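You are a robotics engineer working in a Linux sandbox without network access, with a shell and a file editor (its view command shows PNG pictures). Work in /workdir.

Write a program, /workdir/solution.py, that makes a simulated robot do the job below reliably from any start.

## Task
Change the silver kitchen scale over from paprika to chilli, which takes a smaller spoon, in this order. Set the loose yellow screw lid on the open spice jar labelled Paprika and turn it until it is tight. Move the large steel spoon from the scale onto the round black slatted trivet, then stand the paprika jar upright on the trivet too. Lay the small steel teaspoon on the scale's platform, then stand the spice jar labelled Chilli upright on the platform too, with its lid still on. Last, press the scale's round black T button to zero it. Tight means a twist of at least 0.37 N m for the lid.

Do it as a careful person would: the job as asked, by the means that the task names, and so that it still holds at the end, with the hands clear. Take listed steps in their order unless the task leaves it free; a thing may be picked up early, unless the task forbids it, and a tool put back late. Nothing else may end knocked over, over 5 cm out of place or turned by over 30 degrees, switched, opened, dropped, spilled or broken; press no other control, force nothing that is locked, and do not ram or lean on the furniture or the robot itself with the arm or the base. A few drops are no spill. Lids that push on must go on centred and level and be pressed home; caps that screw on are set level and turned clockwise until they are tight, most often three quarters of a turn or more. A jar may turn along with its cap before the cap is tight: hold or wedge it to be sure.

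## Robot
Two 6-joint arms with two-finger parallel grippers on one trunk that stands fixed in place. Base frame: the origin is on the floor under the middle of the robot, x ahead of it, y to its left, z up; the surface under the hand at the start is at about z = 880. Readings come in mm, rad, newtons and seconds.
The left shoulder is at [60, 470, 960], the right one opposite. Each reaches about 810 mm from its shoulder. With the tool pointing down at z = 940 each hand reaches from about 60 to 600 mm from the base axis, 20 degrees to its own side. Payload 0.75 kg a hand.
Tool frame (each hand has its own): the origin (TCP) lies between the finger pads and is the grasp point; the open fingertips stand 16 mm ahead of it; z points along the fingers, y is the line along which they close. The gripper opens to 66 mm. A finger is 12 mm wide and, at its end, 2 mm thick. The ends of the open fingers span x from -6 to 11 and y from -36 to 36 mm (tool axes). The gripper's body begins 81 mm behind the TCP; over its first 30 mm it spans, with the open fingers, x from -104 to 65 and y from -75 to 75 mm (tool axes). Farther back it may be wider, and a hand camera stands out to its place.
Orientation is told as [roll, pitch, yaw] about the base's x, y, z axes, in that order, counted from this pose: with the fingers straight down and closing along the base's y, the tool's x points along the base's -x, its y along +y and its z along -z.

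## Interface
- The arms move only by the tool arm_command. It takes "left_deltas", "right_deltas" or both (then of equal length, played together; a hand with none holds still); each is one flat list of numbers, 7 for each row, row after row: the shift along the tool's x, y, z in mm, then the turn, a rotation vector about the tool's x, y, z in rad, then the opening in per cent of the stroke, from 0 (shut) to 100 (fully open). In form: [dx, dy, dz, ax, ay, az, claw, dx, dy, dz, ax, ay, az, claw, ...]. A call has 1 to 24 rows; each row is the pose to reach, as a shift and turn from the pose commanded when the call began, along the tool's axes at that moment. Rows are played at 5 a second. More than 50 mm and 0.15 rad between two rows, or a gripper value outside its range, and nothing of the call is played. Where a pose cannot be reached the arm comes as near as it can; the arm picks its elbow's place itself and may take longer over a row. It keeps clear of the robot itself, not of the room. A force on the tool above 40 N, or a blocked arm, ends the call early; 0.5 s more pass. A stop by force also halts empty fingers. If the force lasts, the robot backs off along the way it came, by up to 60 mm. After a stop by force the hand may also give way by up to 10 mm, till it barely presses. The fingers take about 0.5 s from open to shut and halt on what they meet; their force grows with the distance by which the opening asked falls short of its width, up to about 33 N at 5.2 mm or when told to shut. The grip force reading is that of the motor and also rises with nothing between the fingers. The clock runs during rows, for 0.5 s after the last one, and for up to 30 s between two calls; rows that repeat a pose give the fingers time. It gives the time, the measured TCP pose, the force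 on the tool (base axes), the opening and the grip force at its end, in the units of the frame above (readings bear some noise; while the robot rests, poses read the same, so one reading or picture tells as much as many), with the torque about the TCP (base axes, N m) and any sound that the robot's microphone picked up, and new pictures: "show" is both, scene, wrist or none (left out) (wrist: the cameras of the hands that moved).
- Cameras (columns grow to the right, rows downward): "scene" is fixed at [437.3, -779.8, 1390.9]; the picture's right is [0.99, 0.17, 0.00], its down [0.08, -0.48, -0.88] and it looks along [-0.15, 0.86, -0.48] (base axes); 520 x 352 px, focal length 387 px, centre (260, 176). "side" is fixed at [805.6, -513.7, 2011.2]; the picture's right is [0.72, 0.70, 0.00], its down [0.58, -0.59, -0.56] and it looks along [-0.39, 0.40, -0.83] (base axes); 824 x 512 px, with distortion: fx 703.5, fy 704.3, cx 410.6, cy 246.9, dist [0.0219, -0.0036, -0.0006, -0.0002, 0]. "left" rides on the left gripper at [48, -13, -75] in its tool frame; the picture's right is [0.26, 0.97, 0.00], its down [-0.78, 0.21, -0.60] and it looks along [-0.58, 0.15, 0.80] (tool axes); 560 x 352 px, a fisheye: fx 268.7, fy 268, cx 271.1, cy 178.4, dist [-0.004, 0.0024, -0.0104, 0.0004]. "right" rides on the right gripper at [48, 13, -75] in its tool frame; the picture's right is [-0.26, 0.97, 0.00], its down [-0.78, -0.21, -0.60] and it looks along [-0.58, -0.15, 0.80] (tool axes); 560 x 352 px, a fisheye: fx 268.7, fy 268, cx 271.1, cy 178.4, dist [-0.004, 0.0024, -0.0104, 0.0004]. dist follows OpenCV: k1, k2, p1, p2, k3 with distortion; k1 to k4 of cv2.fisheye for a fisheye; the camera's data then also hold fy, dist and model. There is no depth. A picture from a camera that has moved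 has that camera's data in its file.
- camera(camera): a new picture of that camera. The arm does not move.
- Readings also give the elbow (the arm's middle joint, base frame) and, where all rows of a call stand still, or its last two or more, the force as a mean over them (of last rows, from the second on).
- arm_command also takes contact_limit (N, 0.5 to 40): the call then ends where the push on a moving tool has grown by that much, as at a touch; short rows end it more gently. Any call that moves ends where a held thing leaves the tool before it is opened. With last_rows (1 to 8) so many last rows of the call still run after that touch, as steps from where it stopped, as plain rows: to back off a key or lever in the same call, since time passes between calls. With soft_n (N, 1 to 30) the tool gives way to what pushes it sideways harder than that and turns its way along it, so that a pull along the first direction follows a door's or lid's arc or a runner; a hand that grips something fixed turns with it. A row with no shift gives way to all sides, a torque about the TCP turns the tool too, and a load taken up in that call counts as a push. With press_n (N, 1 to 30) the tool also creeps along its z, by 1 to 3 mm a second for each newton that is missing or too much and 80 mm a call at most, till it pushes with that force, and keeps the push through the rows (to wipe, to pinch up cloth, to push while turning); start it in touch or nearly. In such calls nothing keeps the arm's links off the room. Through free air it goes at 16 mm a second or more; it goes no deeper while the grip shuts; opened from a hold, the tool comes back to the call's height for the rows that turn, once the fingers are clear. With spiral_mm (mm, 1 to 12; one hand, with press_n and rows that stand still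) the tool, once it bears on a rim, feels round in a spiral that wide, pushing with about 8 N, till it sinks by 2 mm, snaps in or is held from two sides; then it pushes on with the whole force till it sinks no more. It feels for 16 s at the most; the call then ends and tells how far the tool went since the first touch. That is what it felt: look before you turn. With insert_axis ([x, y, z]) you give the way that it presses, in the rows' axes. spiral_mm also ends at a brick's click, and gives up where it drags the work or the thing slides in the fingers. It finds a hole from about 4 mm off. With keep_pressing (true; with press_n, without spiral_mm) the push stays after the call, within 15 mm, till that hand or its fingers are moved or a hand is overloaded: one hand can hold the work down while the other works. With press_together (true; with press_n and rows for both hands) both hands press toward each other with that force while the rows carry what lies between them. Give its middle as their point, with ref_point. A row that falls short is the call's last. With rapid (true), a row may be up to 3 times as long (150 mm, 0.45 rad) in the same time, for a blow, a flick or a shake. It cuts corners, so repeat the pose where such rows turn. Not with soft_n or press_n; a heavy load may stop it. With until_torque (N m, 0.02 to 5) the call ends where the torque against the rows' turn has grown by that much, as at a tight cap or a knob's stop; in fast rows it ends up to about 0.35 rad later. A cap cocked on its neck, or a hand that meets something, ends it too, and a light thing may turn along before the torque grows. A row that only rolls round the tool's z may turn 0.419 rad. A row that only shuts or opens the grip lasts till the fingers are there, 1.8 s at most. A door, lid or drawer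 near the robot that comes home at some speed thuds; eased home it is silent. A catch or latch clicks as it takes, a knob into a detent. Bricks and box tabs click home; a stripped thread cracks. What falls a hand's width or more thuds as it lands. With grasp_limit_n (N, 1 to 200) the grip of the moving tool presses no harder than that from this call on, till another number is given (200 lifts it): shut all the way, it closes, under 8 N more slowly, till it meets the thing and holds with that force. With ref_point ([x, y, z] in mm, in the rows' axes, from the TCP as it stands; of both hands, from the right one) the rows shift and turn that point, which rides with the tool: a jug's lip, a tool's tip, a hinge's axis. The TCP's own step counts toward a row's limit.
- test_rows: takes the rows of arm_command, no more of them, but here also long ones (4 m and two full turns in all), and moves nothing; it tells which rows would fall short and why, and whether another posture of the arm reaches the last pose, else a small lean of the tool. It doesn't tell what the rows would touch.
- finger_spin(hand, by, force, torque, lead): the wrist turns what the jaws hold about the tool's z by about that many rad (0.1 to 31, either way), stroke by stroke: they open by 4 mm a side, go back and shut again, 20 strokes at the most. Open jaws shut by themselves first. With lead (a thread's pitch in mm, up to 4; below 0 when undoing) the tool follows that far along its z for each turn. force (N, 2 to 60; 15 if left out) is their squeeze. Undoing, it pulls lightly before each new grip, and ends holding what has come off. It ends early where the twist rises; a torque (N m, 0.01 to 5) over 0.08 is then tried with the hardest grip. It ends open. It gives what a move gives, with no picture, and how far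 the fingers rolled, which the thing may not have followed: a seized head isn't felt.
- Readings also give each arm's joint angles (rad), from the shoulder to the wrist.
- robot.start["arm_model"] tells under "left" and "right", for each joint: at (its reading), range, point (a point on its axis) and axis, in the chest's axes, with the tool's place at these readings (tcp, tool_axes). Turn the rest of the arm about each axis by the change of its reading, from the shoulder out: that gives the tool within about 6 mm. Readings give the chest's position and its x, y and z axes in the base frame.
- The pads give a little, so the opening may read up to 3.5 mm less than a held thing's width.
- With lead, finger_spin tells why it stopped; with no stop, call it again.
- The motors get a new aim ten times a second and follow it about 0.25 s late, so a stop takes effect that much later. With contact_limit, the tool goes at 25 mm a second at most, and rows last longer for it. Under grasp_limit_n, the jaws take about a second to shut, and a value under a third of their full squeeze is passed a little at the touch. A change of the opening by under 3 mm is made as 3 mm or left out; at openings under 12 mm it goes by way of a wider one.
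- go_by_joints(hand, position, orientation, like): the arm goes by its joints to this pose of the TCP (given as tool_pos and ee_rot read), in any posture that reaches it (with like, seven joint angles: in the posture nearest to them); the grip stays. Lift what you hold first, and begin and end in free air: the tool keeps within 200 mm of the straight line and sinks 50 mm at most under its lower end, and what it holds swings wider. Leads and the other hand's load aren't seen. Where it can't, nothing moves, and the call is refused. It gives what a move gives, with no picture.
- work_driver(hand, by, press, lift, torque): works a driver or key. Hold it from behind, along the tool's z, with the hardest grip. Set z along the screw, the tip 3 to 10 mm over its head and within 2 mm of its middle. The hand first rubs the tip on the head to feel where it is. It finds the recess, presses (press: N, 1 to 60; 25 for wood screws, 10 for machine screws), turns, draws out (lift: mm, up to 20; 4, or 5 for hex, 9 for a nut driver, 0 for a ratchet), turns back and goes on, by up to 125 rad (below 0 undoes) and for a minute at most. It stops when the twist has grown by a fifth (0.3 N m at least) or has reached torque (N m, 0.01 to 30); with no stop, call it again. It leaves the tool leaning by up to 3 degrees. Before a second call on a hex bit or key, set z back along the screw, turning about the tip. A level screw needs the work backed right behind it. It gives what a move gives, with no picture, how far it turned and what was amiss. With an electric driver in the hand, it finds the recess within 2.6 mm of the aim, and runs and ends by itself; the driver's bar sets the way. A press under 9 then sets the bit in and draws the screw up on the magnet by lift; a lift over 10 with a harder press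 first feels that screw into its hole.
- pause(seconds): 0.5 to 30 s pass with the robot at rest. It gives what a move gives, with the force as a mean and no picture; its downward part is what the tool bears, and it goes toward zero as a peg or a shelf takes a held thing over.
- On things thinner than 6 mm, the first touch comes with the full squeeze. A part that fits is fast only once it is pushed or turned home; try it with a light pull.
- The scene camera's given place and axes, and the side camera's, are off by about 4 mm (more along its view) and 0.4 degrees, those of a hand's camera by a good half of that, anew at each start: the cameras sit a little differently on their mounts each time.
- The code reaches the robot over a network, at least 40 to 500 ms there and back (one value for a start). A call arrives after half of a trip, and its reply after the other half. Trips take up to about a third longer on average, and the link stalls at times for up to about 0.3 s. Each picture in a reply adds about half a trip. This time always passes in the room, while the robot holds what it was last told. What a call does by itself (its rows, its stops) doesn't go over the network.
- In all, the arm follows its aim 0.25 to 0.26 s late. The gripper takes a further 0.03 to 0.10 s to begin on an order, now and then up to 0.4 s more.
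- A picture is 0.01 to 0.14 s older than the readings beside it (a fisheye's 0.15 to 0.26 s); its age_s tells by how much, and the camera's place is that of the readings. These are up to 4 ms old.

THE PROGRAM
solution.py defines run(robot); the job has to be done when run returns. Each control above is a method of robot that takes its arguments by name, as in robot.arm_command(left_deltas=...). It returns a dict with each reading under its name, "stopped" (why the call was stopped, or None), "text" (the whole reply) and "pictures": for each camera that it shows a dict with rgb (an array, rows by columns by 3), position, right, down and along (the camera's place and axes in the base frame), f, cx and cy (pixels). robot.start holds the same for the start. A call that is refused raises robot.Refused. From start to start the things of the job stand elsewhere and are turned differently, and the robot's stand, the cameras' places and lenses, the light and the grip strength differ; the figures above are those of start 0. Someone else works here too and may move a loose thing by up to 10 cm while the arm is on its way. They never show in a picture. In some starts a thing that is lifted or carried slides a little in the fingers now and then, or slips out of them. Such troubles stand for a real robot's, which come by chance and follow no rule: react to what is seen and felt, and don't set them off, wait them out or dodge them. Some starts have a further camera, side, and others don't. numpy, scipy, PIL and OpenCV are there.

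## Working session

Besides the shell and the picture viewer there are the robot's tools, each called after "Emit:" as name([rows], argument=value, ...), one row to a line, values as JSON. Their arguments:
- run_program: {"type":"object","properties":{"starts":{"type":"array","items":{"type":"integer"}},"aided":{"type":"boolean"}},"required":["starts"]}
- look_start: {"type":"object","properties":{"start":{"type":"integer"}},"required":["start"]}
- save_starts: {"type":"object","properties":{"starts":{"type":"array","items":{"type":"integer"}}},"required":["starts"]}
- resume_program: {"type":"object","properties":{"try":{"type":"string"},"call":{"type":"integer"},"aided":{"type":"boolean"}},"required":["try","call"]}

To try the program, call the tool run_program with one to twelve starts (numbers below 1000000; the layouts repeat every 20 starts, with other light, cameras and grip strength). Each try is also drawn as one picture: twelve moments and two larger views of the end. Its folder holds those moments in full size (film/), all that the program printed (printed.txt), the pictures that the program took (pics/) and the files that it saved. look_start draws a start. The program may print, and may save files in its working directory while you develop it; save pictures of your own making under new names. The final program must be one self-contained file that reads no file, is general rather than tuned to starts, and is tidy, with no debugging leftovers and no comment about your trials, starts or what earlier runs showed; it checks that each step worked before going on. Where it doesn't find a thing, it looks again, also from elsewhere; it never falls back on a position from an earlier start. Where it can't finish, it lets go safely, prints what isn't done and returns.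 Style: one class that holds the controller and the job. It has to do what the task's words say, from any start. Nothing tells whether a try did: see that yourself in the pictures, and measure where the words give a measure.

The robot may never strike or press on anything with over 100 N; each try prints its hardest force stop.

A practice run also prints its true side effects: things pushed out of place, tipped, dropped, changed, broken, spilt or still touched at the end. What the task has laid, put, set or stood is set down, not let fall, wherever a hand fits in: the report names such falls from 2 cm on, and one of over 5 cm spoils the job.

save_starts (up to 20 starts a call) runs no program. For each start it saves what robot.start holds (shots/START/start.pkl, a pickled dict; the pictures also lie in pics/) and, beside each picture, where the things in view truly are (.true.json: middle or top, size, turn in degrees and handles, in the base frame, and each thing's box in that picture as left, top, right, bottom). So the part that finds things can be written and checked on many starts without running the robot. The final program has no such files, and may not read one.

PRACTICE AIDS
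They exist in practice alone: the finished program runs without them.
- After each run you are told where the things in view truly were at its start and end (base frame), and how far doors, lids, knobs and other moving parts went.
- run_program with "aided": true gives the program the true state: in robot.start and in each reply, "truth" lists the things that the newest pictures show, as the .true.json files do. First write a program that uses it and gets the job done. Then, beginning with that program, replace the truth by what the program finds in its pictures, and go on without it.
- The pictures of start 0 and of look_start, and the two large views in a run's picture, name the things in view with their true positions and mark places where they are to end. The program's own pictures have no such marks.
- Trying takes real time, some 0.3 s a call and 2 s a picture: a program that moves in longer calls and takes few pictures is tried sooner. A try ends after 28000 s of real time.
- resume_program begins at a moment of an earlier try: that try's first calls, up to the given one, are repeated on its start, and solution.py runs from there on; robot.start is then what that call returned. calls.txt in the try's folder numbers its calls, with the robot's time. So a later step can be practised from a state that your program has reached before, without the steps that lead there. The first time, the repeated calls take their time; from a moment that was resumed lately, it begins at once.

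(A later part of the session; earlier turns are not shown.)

```bash
cd /workdir; cat src/c_world.py
```

```text
    # ------------------------------------------- knowing where the things are

    def others(self, *things):
        """The things whose places are known, but for these and those in a hand."""
        left_out = [*things, *(arm.held for arm in self.arms.values())]
        return [thing for thing in self.things if thing.place is not None and not any(thing is out for out in left_out)]

    def level_at(self, places):
        """The height of the surface at some places; not a number outside the work area."""
        level = np.where((beside(places, self.counter) < 0) & (beside(places, self.clutter) > -40), TABLE, np.nan)
        for base in (self.scale, self.trivet):
            level = np.where(beside(places, base) < 0, base.place[2], level)
        return level

    def sightings(self, thing, views, around):
        """Where some views show this thing: (sureness, place, heading). Less will do where it is expected."""
        if thing.kind == "scale":
            return find_scale(views)
        if thing.kind == "trivet":
            return find_trivet(views, around)
        loose = self.others(thing, self.counter, self.clutter, self.scale, self.trivet)
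        if thing.kind == "spoon":
            views = [read_steel(view, self.counter, self.scale, self.trivet, loose) for view in views]
        spot, fit, sure = FINDERS[thing.kind]
        guesses, found = [] if thing.place is None else [(thing.place, thing.yaw)], []
        for level in (SCALE_TOP,) if thing is self.spoon and thing.place is None else (TABLE, SCALE_TOP):
            spots = spot(views, thing.size, level, around, lambda grid: self.level_at(grid) == level)
            guesses += [(at_height(place, level), yaw) for score, place, yaw in spots if score > 0.1]
        for guess in guesses:
            share, place, yaw = fit(views, thing.size, *guess)
            expected = thing.place is None or not moved(thing, place, yaw, 14.0)
            if all(apart(place, other.place) > 15 for other in loose):
                found.append((share / sure / (0.65 if expected else 0.85 if place[2] > TABLE else 1), place, yaw))
        return [seen for seen in found if seen[0] > 1]

    def locate(self, thing, views, anywhere=False):
        """Take a thing's place from some views, and tell whether they show it."""
        found = self.sightings(thing, views, None if anywhere or thing.place is None else thing.place)
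        if found:
            _, thing.place, thing.yaw = max(found, key=lambda seen: seen[0])
            thing.lost = False
        return bool(found)

    def miss(self, thing):
        """It is a setback if a thing does not show where it should, unless it was missed there before and not gone."""
        if not thing.faint:
            thing.lost = True
            raise RuntimeError("the %s is not where it was" % thing.name)

    def confirm(self, thing, views, slack=14.0):
        """Refine a thing's place from some views; it is a setback if it has moved."""
        place, yaw = thing.place, thing.yaw
        if not self.locate(thing, views):
            self.miss(thing)
        elif moved(thing, place, yaw, slack):
            raise RuntimeError("the %s has moved" % thing.name)

    def overview(self, see):
        """Views of the whole work area, taken one by one with `see`."""
        for hand, side in (("right", -1), ("left", 1)):
            for x, y, z, yaw, lean in ((250, 280, 240, 0, -5), (255, 120, 210, -10, 0), (430, 230, 220, -150, 0), (340, 330, 240, -70, 10)):
                self.travel(self.arms[hand], np.array([x, side * y, TABLE + z, side * yaw * DEG, lean * DEG]))
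                yield see(self.arms[hand])

    def view_of(self, place, turned=0.0):
        """A view of a place and what is round it, by the nearer hand, turned so far from its arm's heading."""
        arm = self.arms["left" if place[1] > 0 else "right"]
        yaw = bearing(place - arm.point[1]) + turned
        stance = np.r_[place - 60 * heading(yaw), yaw, 0]
        outward = stance[:3] - arm.point[1]
        stance[:2] += unit(outward[:2]) * max(200 - np.linalg.norm(outward[:2]), 0)
        self.travel(arm, raised(arm, stance, TABLE + 205))
        return self.look(arm)

    def look_around(self, thing):
        """Look for a thing from several sides of its last place; tells whether it was seen."""
        views, last, missed = [], thing.place, thing.lost
        for turned in (0.0, 1.2, -1.2):
            views.append(self.view_of(last, turned))
            if self.locate(thing, views) or len(views) > 1 and self.locate(thing, views[-1:]):
                thing.faint = missed and apart(last, thing.place) < 8
                return True
        return False

    def find(self, thing):
        """Look for a thing round its last place, then all over the work area."""
        if thing.place is None or not self.look_around(thing):
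            if not self.locate(thing, list(self.overview(self.look)), anywhere=True):
                thing.lost, self.setbacks = True, self.setbacks + 2
                raise RuntimeError("the %s is nowhere to be seen" % thing.name)

    def survey(self):
        """Map the counter and find everything on it."""
        views = [self.snap(arm, self.robot.start["pictures"][arm.hand]) for arm in self.arms.values()]
        views += self.overview(self.snap)
        self.build_map(views)
        self.counter.place, self.counter.yaw = find_counter_edge(views)
        for thing in self.things[2:]:
            if not self.locate(thing, views):
                self.find(thing)
            if thing is self.scale:
                depth = SCALE_HALF[0] - beside(thing.place, self.counter)
                self.clutter.place, self.clutter.yaw = in_axes(self.counter.place, self.counter.yaw, depth, 0, 25), self.counter.yaw

    # ------------------------------------------------------------ planning

    def rate(self, arm, thing, poses, ignoring=()):
        """For each pose (x, y, z, heading) of a thing and each way to grip it, the best stance and its ease."""
        headings = poses[:, 3, None, None]
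        if thing.kind == "spoon":
            yaw, lean = headings + np.repeat([0, math.pi], 5)[:, None], np.tile([0, 15, -15, 30, -30], 2)
        else:
            yaw, lean = np.arange(24) * 15 * DEG, np.array([0, 15, 30])
        stances = gripping(thing, poses[:, None, None, :3], headings, yaw, lean[:, None] * DEG)
        usable = within_reach(arm, stances) & within_reach(arm, shifted(stances, 35 * UP))
        near, hand, things = stances[usable], hand_points(0.66 * thing.claw), self.others(thing, self.clutter, *ignoring)
        clear = np.min([room(carried(step, hand), things, poses[0, 2]) for step in np.linspace(near, hovering(arm, near), 4)[:3]], axis=0)
        ease = np.full(usable.shape, -np.inf)
        ease[usable] = np.where(clear > 3, -150 / np.clip(clear, 3, 30) - 14 * abs(near[:, 4]) - 1.5 * wrist_turn(arm, near) ** 2, -np.inf)
        best = ease.argmax(2)[..., None]
        return np.take_along_axis(stances, best[..., None], 2)[:, :, 0], np.take_along_axis(ease, best, 2)[..., 0]

    def elbow_room(self, thing, poses):
        """For each pose of a thing, how far it would be from the others and from the counter's edge."""
        skin = in_axes(poses[:, None, :3], poses[:, 3:], *thing.skin.T)
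        return np.minimum(room(skin, self.others(thing), poses[0, 2]), -beside(skin, self.counter).max(1))

    def free_poses(self, thing, middle, span):
        """Poses on the bare counter, within `span` of a point, with room for a thing."""
        steps = np.arange(-span, span + 1, 20.0)
        headings = np.arange(24) * 15 * DEG if thing.kind == "spoon" else [0.0]
        poses = np.array([(middle[0] + dx, middle[1] + dy, TABLE, yaw) for dx in steps for dy in steps for yaw in headings])
        return poses[self.elbow_room(thing, poses) > 14]

    def plan_leg(self, thing, goals, ignoring=()):
        """The next leg of a thing's way to one of its goals, straight there or to where a hand can take it on.

        Gives the arm, its stances to pick and to put, and the thing's pose there. After setbacks it varies the grip.
        """
        here, legs = np.array([[*thing.place, thing.yaw]]), []
        picks = [self.rate(arm, thing, here) for arm in self.arms.values()]
        puts = [self.rate(arm, thing, goals, ignoring) for arm in self.arms.values()]

        def consider(poses, ratings, onward):
            for arm, (pick, pick_ease), (put, put_ease) in zip(self.arms.values(), picks, ratings):
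                ease = pick_ease + put_ease + onward[:, None] + self.setbacks * np.cos(self.setbacks * np.arange(pick.shape[1]))
                k, grip = np.unravel_index(ease.argmax(), ease.shape)
                legs.append((ease[k, grip], arm, pick[0, grip], put[k, grip], poses[k]))

        consider(goals, puts, -0.3 * np.arange(len(goals)))
        if max(leg[0] for leg in legs) < -45:
            stops = self.free_poses(thing, (self.counter.place[0] + 140, 0), 140)
            ratings = [self.rate(arm, thing, stops) for arm in self.arms.values()]
            onward = np.max([(ease + put[1].max(0)).max(1) for (_, ease), put in zip(ratings, puts)], axis=0)
            way = sum(np.linalg.norm(stops[:, :2] - end[0, :2], axis=1) for end in (here, goals))
            consider(stops, ratings, onward - 150 / np.minimum(self.elbow_room(thing, stops), 40) - 0.02 * way - 10)
        ease, *leg = max(legs, key=lambda leg: leg[0])
        if not np.isfinite(ease):
            thing.lost = True
            raise RuntimeError("no hand has room to move the %s" % thing.name)
        return leg

    def plan_carry(self, arm, goal):
        """Stances that take the held thing to just above a goal, as low as is safe, round what stands high."""
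        start, goal = self.stance(arm), unwound(arm, goal)
        points, things = np.vstack([hand_points(self.gap(arm)), arm.load]), self.others()
        start[2] = goal[2] = TABLE - carried(start, arm.load)[:, 2].min() + start[2]
        ys = np.arange(min(start[1], goal[1]) - 100, max(start[1], goal[1]) + 101, 40)
        detours = [[np.array([self.counter.place[0] + x, y, start[2], yaw, start[4]])]
                   for x in range(30, 300, 35) for y in ys for yaw in (start[3], goal[3], (start[3] + goal[3]) / 2)]
        for margin in (12, 6):
            routes = []
            for via in [[]] + detours:
                stances = np.vstack([start, between([start, *via, goal], 15.0)])
                lift = maximum_filter1d(lift_needed(carried(stances, points), things, margin), 5, mode="nearest")
                stances[:, 2] += lift
                if within_reach(arm, stances, 6.0).all():
                    if not via and lift.max() < CLEARANCE + 30:
                        return stances
                    routes.append((15 * len(stances) + 4 * lift.max() + 6 * lift.mean(), stances))
            if routes:
                return min(routes, key=lambda route: route[0])[1]
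        raise RuntimeError("there is no way to carry the %s" % arm.held.name)

    # ------------------------------------------------------ picking and putting

    def holds(self, arm):
        return arm.held.width[0] < self.gap(arm) < arm.held.width[1]

    def check_hold(self, arm):
        if not self.holds(arm):
            raise RuntimeError("the %s is not properly in the hand" % arm.held.name)

    def pick(self, arm, thing, stance):
        """Grip a thing much as planned, after a look from above and a last one from close by."""
        arm.twist, lean = stance[3] - thing.yaw, stance[4]

        def grip():
            return gripping(thing, thing.place, thing.yaw, thing.yaw + arm.twist, lean)

        self.set_claw(arm, 100.0)
        self.travel(arm, hovering(arm, stance, 45 * (thing.kind == "spoon")))
        self.confirm(thing, [self.look(arm)])
        self.set_claw(arm, thing.claw)
        self.go(arm, hovering(arm, grip()), drawn_back(grip(), 60 if thing.kind == "jar" else 32))
        view = self.look(arm)
        if thing.kind == "spoon":
            view = read_steel(view, self.counter, self.scale, self.trivet, [])
            fit, *pose = fit_spoon([view], thing.size, thing.place, thing.yaw, whole=False)
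            note('    handle %.2f' % fit, pose[0], np.degrees(pose[1]).round())
            if fit > 0.25:
                thing.place, thing.yaw = pose
            else:
                self.miss(thing)
        else:
            self.confirm(thing, [view], 6.0)
        self.settle(arm, drawn_back(grip(), 55 if thing.kind == "jar" else 25), 3.0)
        self.settle(arm, grip())
        self.set_claw(arm, 0.0, 13 if thing.kind == "lid" else 200)
        place, axes = self.pose(arm)
        thing.faint = False
        arm.held, arm.load = thing, (in_axes(thing.place, thing.yaw, *thing.skin.T) - place) @ axes
        self.check_hold(arm)

    def carry(self, arm, goal):
        self.go(arm, *self.plan_carry(arm, goal), stride=16.0)
        self.check_hold(arm)

    def open_hand(self, arm, claw):
        """Ease off what the hand presses on, and open it."""
        self.follow(arm, [self.joints(arm)])
        self.set_claw(arm, claw)
        arm.held = arm.load = None

    def withdraw(self, arm, behind=0.0):
        """Lift the open hand clear."""
        here = self.stance(arm)
        self.go(arm, drawn_back(here, 25), hovering(arm, here), hovering(arm, here, behind), stride=20.0)
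        self.set_claw(arm, 100.0)

    def put(self, arm, stance, pose):
        """Carry the held thing to a pose, make sure of what it is to rest on, and set it down."""
        self.carry(arm, stance)
        self.settle(arm, shifted(stance, CLEARANCE * UP), 2.0)
        view = self.look(arm)
        if beside(pose[:3], self.trivet) < 0 and not shows_trivet(view, self.trivet, self.counter):
            self.miss(self.trivet)
        self.check_hold(arm)
        self.set_down(arm, stance, pose)

    def set_down(self, arm, stance, pose):
        """Lower the held thing, let go and see where it has come to rest. The fingertips stay off the surface."""
        thing = arm.held
        self.touch_down(arm, stance, depth=-1.0 if thing.kind == "spoon" else 15.0)
        thing.place, thing.yaw, thing.lost = pose[:3], pose[3], True
        self.open_hand(arm, thing.claw)
        self.withdraw(arm, 45 * (thing.kind == "spoon"))
        views = [self.look(arm)]
        if beside(thing.place, self.trivet) < 0:
            self.locate(self.trivet, views)
        if not self.locate(thing, views):
            self.find(thing)

    def bring(self, thing, goals, arrived):
        """Move a thing, leg by leg, to one of the poses that goals() gives, until arrived() says so."""
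        for _ in range(4):
            if thing.lost:
                self.find(thing)
            if arrived():
                return
            arm, pick, put, pose = self.plan_leg(thing, goals())
            self.pick(arm, thing, pick)
            self.put(arm, put, pose)
        raise RuntimeError("the %s does not get to its place" % thing.name)

    def recover(self):
        """After a setback: set down whatever may still be held, and lift the hands clear."""
        for arm in self.arms.values():
            thing = arm.held
            # A spoon that has rolled onto its edge in the fingers leaves no gap between them.
            if thing is not None and (self.holds(arm) or thing.kind == "spoon"):
                self.set_aside(arm)
            elif thing is not None:
                thing.place, thing.lost = at_height(self.pose(arm)[0], TABLE), True
                self.open_hand(arm, 100.0)
                self.withdraw(arm)
            if arm.steadying:
                self.stop_steadying(arm)

    def set_aside(self, arm):
        """Put the held thing on the nearest free spot of the counter."""
        thing, here = arm.held, self.stance(arm)
        poses = self.free_poses(thing, here, 200)
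        stances, ease = self.rate(arm, thing, poses)
        ease[abs(stances[..., 4] - here[4]) > 7 * DEG] = -np.inf
        if thing.kind == "spoon":
            ease[abs(wrap(stances[..., 3] - poses[:, 3:] - arm.twist)) > 1] = -np.inf
        ease -= 0.1 * np.linalg.norm(poses[:, :2] - here[:2], axis=1)[:, None]
        k, grip = np.unravel_index(ease.argmax(), ease.shape)
        self.go(arm, *self.plan_carry(arm, stances[k, grip]), stride=16.0)
        self.set_down(arm, stances[k, grip], poses[k])
```

```bash
cd /workdir; cat src/d_job.py src/z_dev.py full.py e7.py ed.py
```

```text
    # ------------------------------------------------------------- the job

    def set_lid(self):
        """Set the lid on the open jar where that stands, and start it on its thread."""
        lid, jar = self.lid, self.paprika
        for thing in (jar, lid):
            if thing.lost:
                self.find(thing)
        while True:
            seat = np.array([[*(jar.place + (SEATED_HEIGHT - LID_HEIGHT) * UP), 0.0]])
            arm, pick, put, pose = self.plan_leg(lid, seat, [jar])
            self.pick(arm, lid, pick)
            if pose[2] > TABLE:
                break
            self.put(arm, put, pose)
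        sides = [raised(arm, shifted(put, in_axes(0, put[3], 8, side)), put[2] + 30) for side in (90, -90)]
        sides.sort(key=lambda side: apart(side, pick))
        self.carry(arm, sides[0])
        views = []
        for side in sides:
            self.go(arm, side, stride=20.0)
            self.check_hold(arm)
            views.append(self.look(arm))
        self.confirm(jar, views, 30.0)
        self.seat_lid(arm, jar.place + (SEATED_HEIGHT - LID_HEIGHT) * UP, put[3], put[4])
        self.open_hand(arm, 100.0)
        self.withdraw(arm)
        lid.place, lid.lost = None, True
        remake(jar, "jar", SEATED_HEIGHT)
        if not self.locate(jar, [self.look(arm)]) and not self.look_around(jar):
            remake(jar, "open jar", JAR_HEIGHT)
            jar.lost = True
            raise RuntimeError("the lid has not stayed on the jar")

    def seat_lid(self, arm, seat, yaw, lean):
        """Hook the held lid, a little tilted, over the jar's neck, level it and lower it onto the thread."""
        def over(ahead, aside, height, tilt=0.0):
            stance = np.r_[in_axes(seat, yaw, ahead, aside, height), yaw, lean + tilt]
            return shifted(stance, -tool_axes(stance) @ in_hand)

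        def gauge(view):
            place, axes = view.tool
            foot, share = gauge_lid(view, place + axes @ in_hand)
            note('in hand', axes.T @ (foot - place), 'from seat', turn(-yaw * UP) @ (foot - seat), '%.2f' % share)
            if share < 0.35:
                raise RuntimeError("the lid sits askew in the fingers")
            return axes.T @ (foot - place), foot

        in_hand = arm.load[:12].mean(0)
        self.settle(arm, over(0, 0, 28), 2.0)
        in_hand = gauge(self.look(arm))[0]
        for ahead, aside in ((0, 0), (0, 0), (0, 1.5), (0, -1.5), (-2, 0), (2, 0), (0, 3), (0, -3)):
            self.settle(arm, over(ahead - 2, aside, 18, 8 * DEG), 1.5)
            self.touch_down(arm, over(ahead - 2, aside, 6, 8 * DEG), depth=0.5)
            self.go(arm, over(ahead + 2, aside, 6, 8 * DEG), over(ahead + 2, aside, 5), free=False)
            self.touch_down(arm, over(ahead + 1, aside, 0))
            in_hand, foot = gauge(self.snap(arm))
            if abs(foot[2] - seat[2]) < 4.5 and apart(foot, seat) < 8:
                return
            self.go(arm, shifted(self.stance(arm), 12 * UP), stride=10.0)
        raise RuntimeError("the lid does not go onto the neck")

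    def steadying_stances(self, place, yaw=None):
        """The right hand's stances to close on a jar from the side, from just short of it; and the room they have."""
        options = []
        for yaw in self.counter.yaw + np.array([10, 0, 20, -10]) * DEG if yaw is None else [yaw]:
            stances = np.array([np.r_[place + 38 * UP + ahead * heading(yaw), yaw, 85 * DEG] for ahead in (-58, -28, 2)])
            clear = room(carried(stances, hand_points(66)), self.others(self.paprika), TABLE).min()
            if within_reach(self.arms["right"], stances).all():
                options.append((min(clear, 25), stances))
        return max(options, key=lambda option: option[0], default=(-1.0, None))

    def screwing_room(self, place):
        """How much room both hands have to tighten the lid with the jar at this place."""
        turner = np.array([np.r_[place + (CLOSED_HEIGHT + 3) * UP, yaw, 0] for yaw in np.arange(12) * 30 * DEG])
        if not within_reach(self.arms["left"], raised(self.arms["left"], turner, TRAVEL)).any() or apart(place, self.arms["left"].point[1]) > 535:
            return -1.0
        return min(self.steadying_stances(place)[0], room(carried(turner, hand_points(66)), self.others(self.paprika), TABLE).min(),
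                   self.elbow_room(self.paprika, np.array([[*place, 0]]))[0])

    def stop_steadying(self, arm):
        self.park(self.arms["left"])
        self.open_hand(arm, 100.0)
        here = self.stance(arm)
        back = shifted(here, -min(max(-beside(here[:3], self.counter) + 14, 0), 60) * heading(here[3]))
        self.go(arm, back, raised(arm, back, TRAVEL + 40), stride=20.0)
        arm.steadying = False
        self.park(arm)

    def tighten_lid(self):
        """Stand the jar at the counter's edge, where the right hand can hold it from the side, and screw the lid tight."""
        jar, turner, holder = self.paprika, self.arms["left"], self.arms["right"]

        def spots():
            places = in_axes(self.counter.place, self.counter.yaw, 46, np.arange(-60.0, 200.0, 10))
            return np.array([[*max(places, key=lambda place: min(self.screwing_room(place), 22) - 0.03 * abs(place[1] - 80)), 0]])

        self.bring(jar, spots, lambda: 32 < -beside(jar.place, self.counter) < 54 and jar.place[2] == TABLE and self.screwing_room(jar.place) > 5)
        short = self.steadying_stances(jar.place)[1][0]
        self.travel(holder, np.r_[short[:2], TRAVEL, short[3], 40 * DEG])
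        self.confirm(jar, [self.look(holder)])
        holder.steadying = True
        self.go(holder, raised(holder, short, TRAVEL), short)
        outward = bearing(jar.place - turner.point[1])
        self.travel(turner, np.r_[jar.place[:2], TRAVEL + 20, outward + 0.5, 0])
        self.confirm(jar, [self.look(turner)])
        stances = self.steadying_stances(jar.place, short[3])[1]
        self.settle(holder, stances[0], 2.0)
        self.go(holder, stances[-1], stride=10.0)
        self.settle(holder, stances[-1], 1.5)
        self.set_claw(holder, 0.0)
        if self.gap(holder) < 33:
            raise RuntimeError("the paprika jar is not in the hand")
        self.confirm(jar, [self.look(turner)])
        self.screw_down(turner, outward + 130 * DEG)
        remake(jar, "jar", CLOSED_HEIGHT)
        self.stop_steadying(holder)

    def screw_down(self, arm, first):
        """Turn the lid clockwise, in strokes from the yaw `first` and with a light push, till the wrist feels it tight."""
        def grip(yaw, push):
            sunk = (SEATED_HEIGHT - CLOSED_HEIGHT) * min(self.turned / (270 * DEG), 1) + push
            return gripping(self.lid, self.paprika.place + (SEATED_HEIGHT - LID_HEIGHT - sunk) * UP, 0.0, yaw, 0.0)

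        for _ in range(4):
            yaw, twists = first, []
            self.go(arm, raised(arm, grip(yaw, 0), TRAVEL))
            self.settle(arm, grip(yaw, 0))
            self.set_claw(arm, 0.0)
            tight = False
            while self.lid.width[0] < self.gap(arm) and yaw > first - 260 * DEG and not tight:
                step = (5 if twists and twists[-1] > 0.2 else 15) * DEG
                yaw, self.turned = yaw - step, self.turned + step
                self.go(arm, grip(yaw, 2.5), free=False)
                twists.append(self.now[arm.hand + "_moment"][2])
                tight = twists[-1] > FIRM_TWIST or len(twists) > 6 and min(twists[-6:]) > LEAST_TWIST
            note('stroke', np.degrees(self.turned).round(), twists, self.stance(arm)[:3] - grip(yaw, 0)[:3], self.gap(arm))
            self.open_hand(arm, 100.0)
            self.go(arm, raised(arm, self.stance(arm), TRAVEL + 20))
            if tight:
                return
        raise RuntimeError("the lid does not get tight")

    def rests_on(self, thing, middle, yaw, half):
        offset = thing.place - middle
        return abs(offset[2]) < 1 and abs(offset @ heading(yaw)) < half and abs(offset @ heading(yaw + math.pi / 2)) < half

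    def roomy(self, thing, poses, middle):
        """Those of some poses that leave a thing room, the nearest to a middle first."""
        poses = np.array(poses)
        poses = poses[self.elbow_room(thing, poses) > min(13, self.elbow_room(thing, poses).max() - 1)]
        return poses[np.argsort(np.linalg.norm(poses[:, :2] - middle[:2], axis=1), kind="stable")][:8]

    def move_to_trivet(self, thing):
        """A spoon goes across the slats, a jar over a gap between two of them."""
        trivet = self.trivet
        self.find(trivet)

        def goals():
            if thing.kind == "spoon":
                spots = [(u, 5 * end, end * math.pi / 2) for u in (-20, 20) for end in (1, -1)]
            else:
                spots = [(u, v, 0) for u in range(-45, 46, 5) for v in np.array([-1.5, -0.5, 0.5, 1.5]) * SLAT_PITCH]
            return self.roomy(thing, [[*in_axes(trivet.place, trivet.yaw, u, v), trivet.yaw + yaw] for u, v, yaw in spots], trivet.place)

        self.bring(thing, goals, lambda: self.rests_on(thing, trivet.place, trivet.yaw, 48))

    def move_to_platform(self, thing):
        scale = self.scale

        def middle():
            return in_axes(scale.place, scale.yaw, *PLATFORM)

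        def goals():
            if thing.kind == "spoon":
                spots = [(*in_axes(0, yaw, 3, side)[:2], yaw) for yaw in np.array([1, 3, 5, 7]) * math.pi / 4 for side in (16, -16)]
            else:
                spots = [(u, v, 0) for u in range(-40, 41, 5) for v in range(-40, 41, 5)]
            return self.roomy(thing, [[*in_axes(middle(), scale.yaw, u, v), scale.yaw + yaw] for u, v, yaw in spots], middle())

        self.bring(thing, goals, lambda: self.rests_on(thing, middle(), scale.yaw, 45))

    def press_button(self):
        arm, scale = self.arms["left"], self.scale
        if scale.lost:
            self.find(scale)
        button = in_axes(scale.place, scale.yaw, *BUTTON)
        stances = np.array([np.r_[button + 16 * UP + 3 * heading(yaw), yaw, 0] for yaw in np.arange(24) * 15 * DEG])
        ease = np.minimum(room(carried(stances, hand_points(0)), self.others(), SCALE_TOP), 30) - 2 * wrist_turn(arm, stances) ** 2
        stance = stances[np.where(within_reach(arm, stances), ease, -np.inf).argmax()]
        self.travel(arm, shifted(stance, 50 * UP))
        place, share = fit_disc([self.look(arm)], lambda view: -view.light, button, 8.0, 5)
        note('button', place - button, share)
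        if share < 0.5:
            scale.lost = True
            raise RuntimeError("the button is not where it was")
        stance = shifted(stance, place - button)
        self.set_claw(arm, 0.0)
        self.settle(arm, shifted(stance, 10 * UP))
        self.touch_down(arm, stance, 2.6)
        self.go(arm, shifted(stance, 40 * UP))
        self.set_claw(arm, 100.0)
        if not shows_zero(self.view_of(in_axes(scale.place, scale.yaw, BUTTON[0], 0)), scale):
            raise RuntimeError("the scale does not show zero")

    def attempt(self, step, tries=10):
        """Do a step, recovering from setbacks; tells whether it got done."""
        self.setbacks = 0
        while self.setbacks < tries:
            try:
                self.recover()
                step()
                return True
            except (RuntimeError, self.robot.Refused) as setback:
                print("setback:", setback)
                note("SETBACK", setback)
                self.setbacks += 1
        return False

    def do_job(self):
        steps = [("find the things", self.survey), ("set the lid on the paprika jar", self.set_lid),
                 ("tighten the lid", self.tighten_lid),
                 ("move the large spoon to the trivet", lambda: self.move_to_trivet(self.spoon)),
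                 ("stand the paprika jar on the trivet", lambda: self.move_to_trivet(self.paprika)),
                 ("lay the teaspoon on the scale", lambda: self.move_to_platform(self.teaspoon)),
                 ("stand the chilli jar on the scale", lambda: self.move_to_platform(self.chilli)),
                 ("zero the scale", self.press_button)]
        while steps and self.attempt(steps[0][1]):
            note('DONE', steps[0][0], self.now['clock'])
            steps.pop(0)
        self.attempt(lambda: [self.park(arm) for arm in self.arms.values()], 2)
        print("not done: " + "; ".join(name for name, _ in steps) if steps else "the job is done")


import pickle, time, traceback, copy, builtins
NOTES=[]
def note(*a): NOTES.append(' '.join(map(str,a)))
np.set_printoptions(precision=1, suppress=True, linewidth=190)
def deg(st): return np.r_[st[:3],np.degrees(st[3:])]
class Dev(ScaleChangeover):
    def __init__(s, robot):
        s.log = []; s.views = []; s.tag = ''; s.n = 0
        super().__init__(robot)
    def call(s, control, **k):
        o = super().call(control, **k); s.n += 1
        s.log.append((control, k, {a: b for a, b in o.items() if a not in ('pictures', 'truth')},
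                      {h: (s.stance(a), a.held and a.held.name) for h, a in s.arms.items()}))
        x = [l for l in extra(s) if 'joints allow' not in l]
        if x: note('  !! call', s.n, 't', o['clock'], x)
        return o
    def snap(s, arm, picture=None):
        v = super().snap(arm, picture); s.n += picture is None
        v.truth = s.now.get('truth'); v.load = arm.load; v.ncall = s.n; v.things = copy.deepcopy(s.things); v.held = arm.held and arm.held.name
        import inspect
        v.tag = '/'.join([f.function for f in inspect.stack(0)[1:5] if f.function not in ('look','snap')][:2]); v.index = len(s.views)
        s.views.append(v)
        if len(s.views) > 14:
            o = s.views[-5]; s.views[-5] = SimpleNamespace(**{k: x for k, x in vars(o).items() if k == "rgb" or not (isinstance(x, np.ndarray) and x.shape[:2] == o.rgb.shape[:2])})
        return v
    def look(s, arm, picture=None):
        v = super().look(arm, picture)
        note('  look', v.index, arm.hand, v.tag, 'call', s.n, 't', s.now['clock'], 'n', v.agreed, v.residue[:3])
        return v
    def sightings(s, thing, views, around):
        f = super().sightings(thing, views, around)
        note('    see', thing.name, [v.index for v in views][-3:], ['%.2f %s %.0f' % (a, b, np.degrees(c)) for a, b, c in sorted(f, key=lambda x: -x[0])[:3]])
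        return f
    def plan_leg(s, thing, goals, ignoring=()):
        t = time.process_time(); r = super().plan_leg(thing, goals, ignoring)
        note('LEG', thing.name, r[0].hand, deg(r[1]), '->', deg(r[2]), '%.1fs' % (time.process_time() - t)); return r
    def plan_carry(s, arm, goal):
        t = time.process_time(); r = super().plan_carry(arm, goal)
        note('  carry', len(r), 'gap', s.gap(arm), 'z', r[0, 2].round(), r[:, 2].max().round(), 'mid', deg(r[len(r) // 2]), '%.1fs' % (time.process_time() - t)); return r
    def touch_down(s, arm, stance, *a, **k):
        r = super().touch_down(arm, stance, *a, **k); note('  touch %.1f' % r, s.stance(arm)[:2] - stance[:2], s.now[arm.hand + '_ft_force'], 'gap', s.gap(arm)); return r
    def settle(s, arm, stance, within=1.0, tries=4):
        n = s.n; super().settle(arm, stance, within, tries); note('    settle', within, s.n - n, (s.stance(arm) - stance)[:3])
    def save(s):
        V = [SimpleNamespace(**{k: x for k, x in vars(v).items() if k == 'rgb' or not (isinstance(x, np.ndarray) and x.shape[:2] == v.rgb.shape[:2])}) for v in s.views]
        open('notes.txt','w').write('\n'.join(NOTES)+'\n')
        pickle.dump(dict(start=s.robot.start, log=s.log, views=V, arms=s.arms, things=s.things), open('log.pkl', 'wb'))
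def run(robot):
    s = Dev(robot)
    try:
        experiment(s)
    except Exception:
        print(traceback.format_exc())
    finally:
        s.save()
def extra(s):
    keys=[k for k in s.now if k!='text']
    return [l for l in s.now['text'].split('\n') if not any(l.startswith(k+':') for k in keys if k!='stopped' and ('left_' in k or 'right_' in k or 'chest' in k or k=='clock'))]
def state(s,a,what=''):
    p,R=s.pose(a);h=a.hand;o=s.now
    note('#%d'%s.n,what,h,deg(s.stance(a)),'roll %.1f'%np.degrees(R[2,1]),'q',np.degrees(s.joints(a)),'lead',np.degrees(s.aimed_joints(a)-s.joints(a)),'gap',o[h+'_finger_gap'],o[h+'_finger_force'],'F',o[h+'_ft_force'],'M',o[h+'_moment'])
def experiment(s):
    s.do_job()
def experiment(s):
    s.survey()
    arm=s.arms['left'];sp=s.spoon
    here=np.array([[*sp.place,sp.yaw]])
    stops=s.free_poses(sp,(s.counter.place[0]+140,60),120)
    pk,pe=s.rate(arm,sp,here);pt,te=s.rate(arm,sp,stops)
    e=pe+te+np.minimum(s.elbow_room(sp,stops),70)[:,None];k,g=np.unravel_index(e.argmax(),e.shape)
    s.pick(arm,sp,pk[0,g]);s.put(arm,pt[k,g],stops[k]);home=stops[k]
    for th in (s.spoon,s.teaspoon):
      home=np.r_[th.place,th.yaw]
      for off in (3.0,-5.0):
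        for u in (5,-22,-42):
          for mode in ('full','soft'):
            try:
                th.hold=(u*th.size,0,2.0 if u>0 else 1.0)
                pk,pe=s.rate(arm,th,np.array([[*th.place,th.yaw]]));st=pk[0,pe[0].argmax()];tw=st[3]-th.yaw
                s.set_claw(arm,55.0);s.travel(arm,drawn_back(st,40))
                v=read_steel(s.look(arm),s.counter,s.scale,s.trivet,[]);f,th.place,th.yaw=fit_spoon([v],th.size,th.place,th.yaw,whole=False)
                g=gripping(th,in_axes(th.place,th.yaw,0,off),th.yaw,th.yaw+tw,st[4])
                s.settle(arm,drawn_back(g,20),3.0);s.settle(arm,g)
                err=turn(-th.yaw*UP)@(s.stance(arm)-g)[:3]
                if mode=='full': s.set_claw(arm,0.0,200)
                else: s.set_claw(arm,0.0,7)
                g0=s.gap(arm),s.now['left_finger_force']
                s.go(arm,shifted(g,25*UP),shifted(g,[20,20,25]),shifted(g,[-20,-20,25]),shifted(g,25*UP))
                s.call('pause',seconds=8);g1=s.gap(arm)
                s.snap(arm)
                print(th.name,'off',off,'u',u,mode,'err',err,'lean',np.degrees(st[4]).round(),'gap',g0,g1)
                b=gripping(th,home[:3],home[3],home[3]+tw,st[4])
                s.go(arm,shifted(b,15*UP),shifted(b,1*UP),stride=12.0,free=False);s.open_hand(arm,55.0);th.place,th.yaw=home[:3],home[3];s.withdraw(arm,45)
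                if not s.locate(th,[s.look(arm)]): s.find(th)
            except RuntimeError as e: print('ERR',e)
def sub(p,a,b,n=1):
    s=open(p).read();assert a in s,(p,a);open(p,'w').write(s.replace(a,b) if n==0 else s.replace(a,b,n))
def cut(p,a,b,new):
    s=open(p).read();i=s.index(a);j=s.index(b,i+1) if b else len(s);open(p,'w').write(s[:i]+new+s[j:])
G,S,T,C,W,J,Z=('/workdir/src/'+n+'.py' for n in ('a_geom','a_see','a_things','b_ctrl','c_world','d_job','z_dev'))
```

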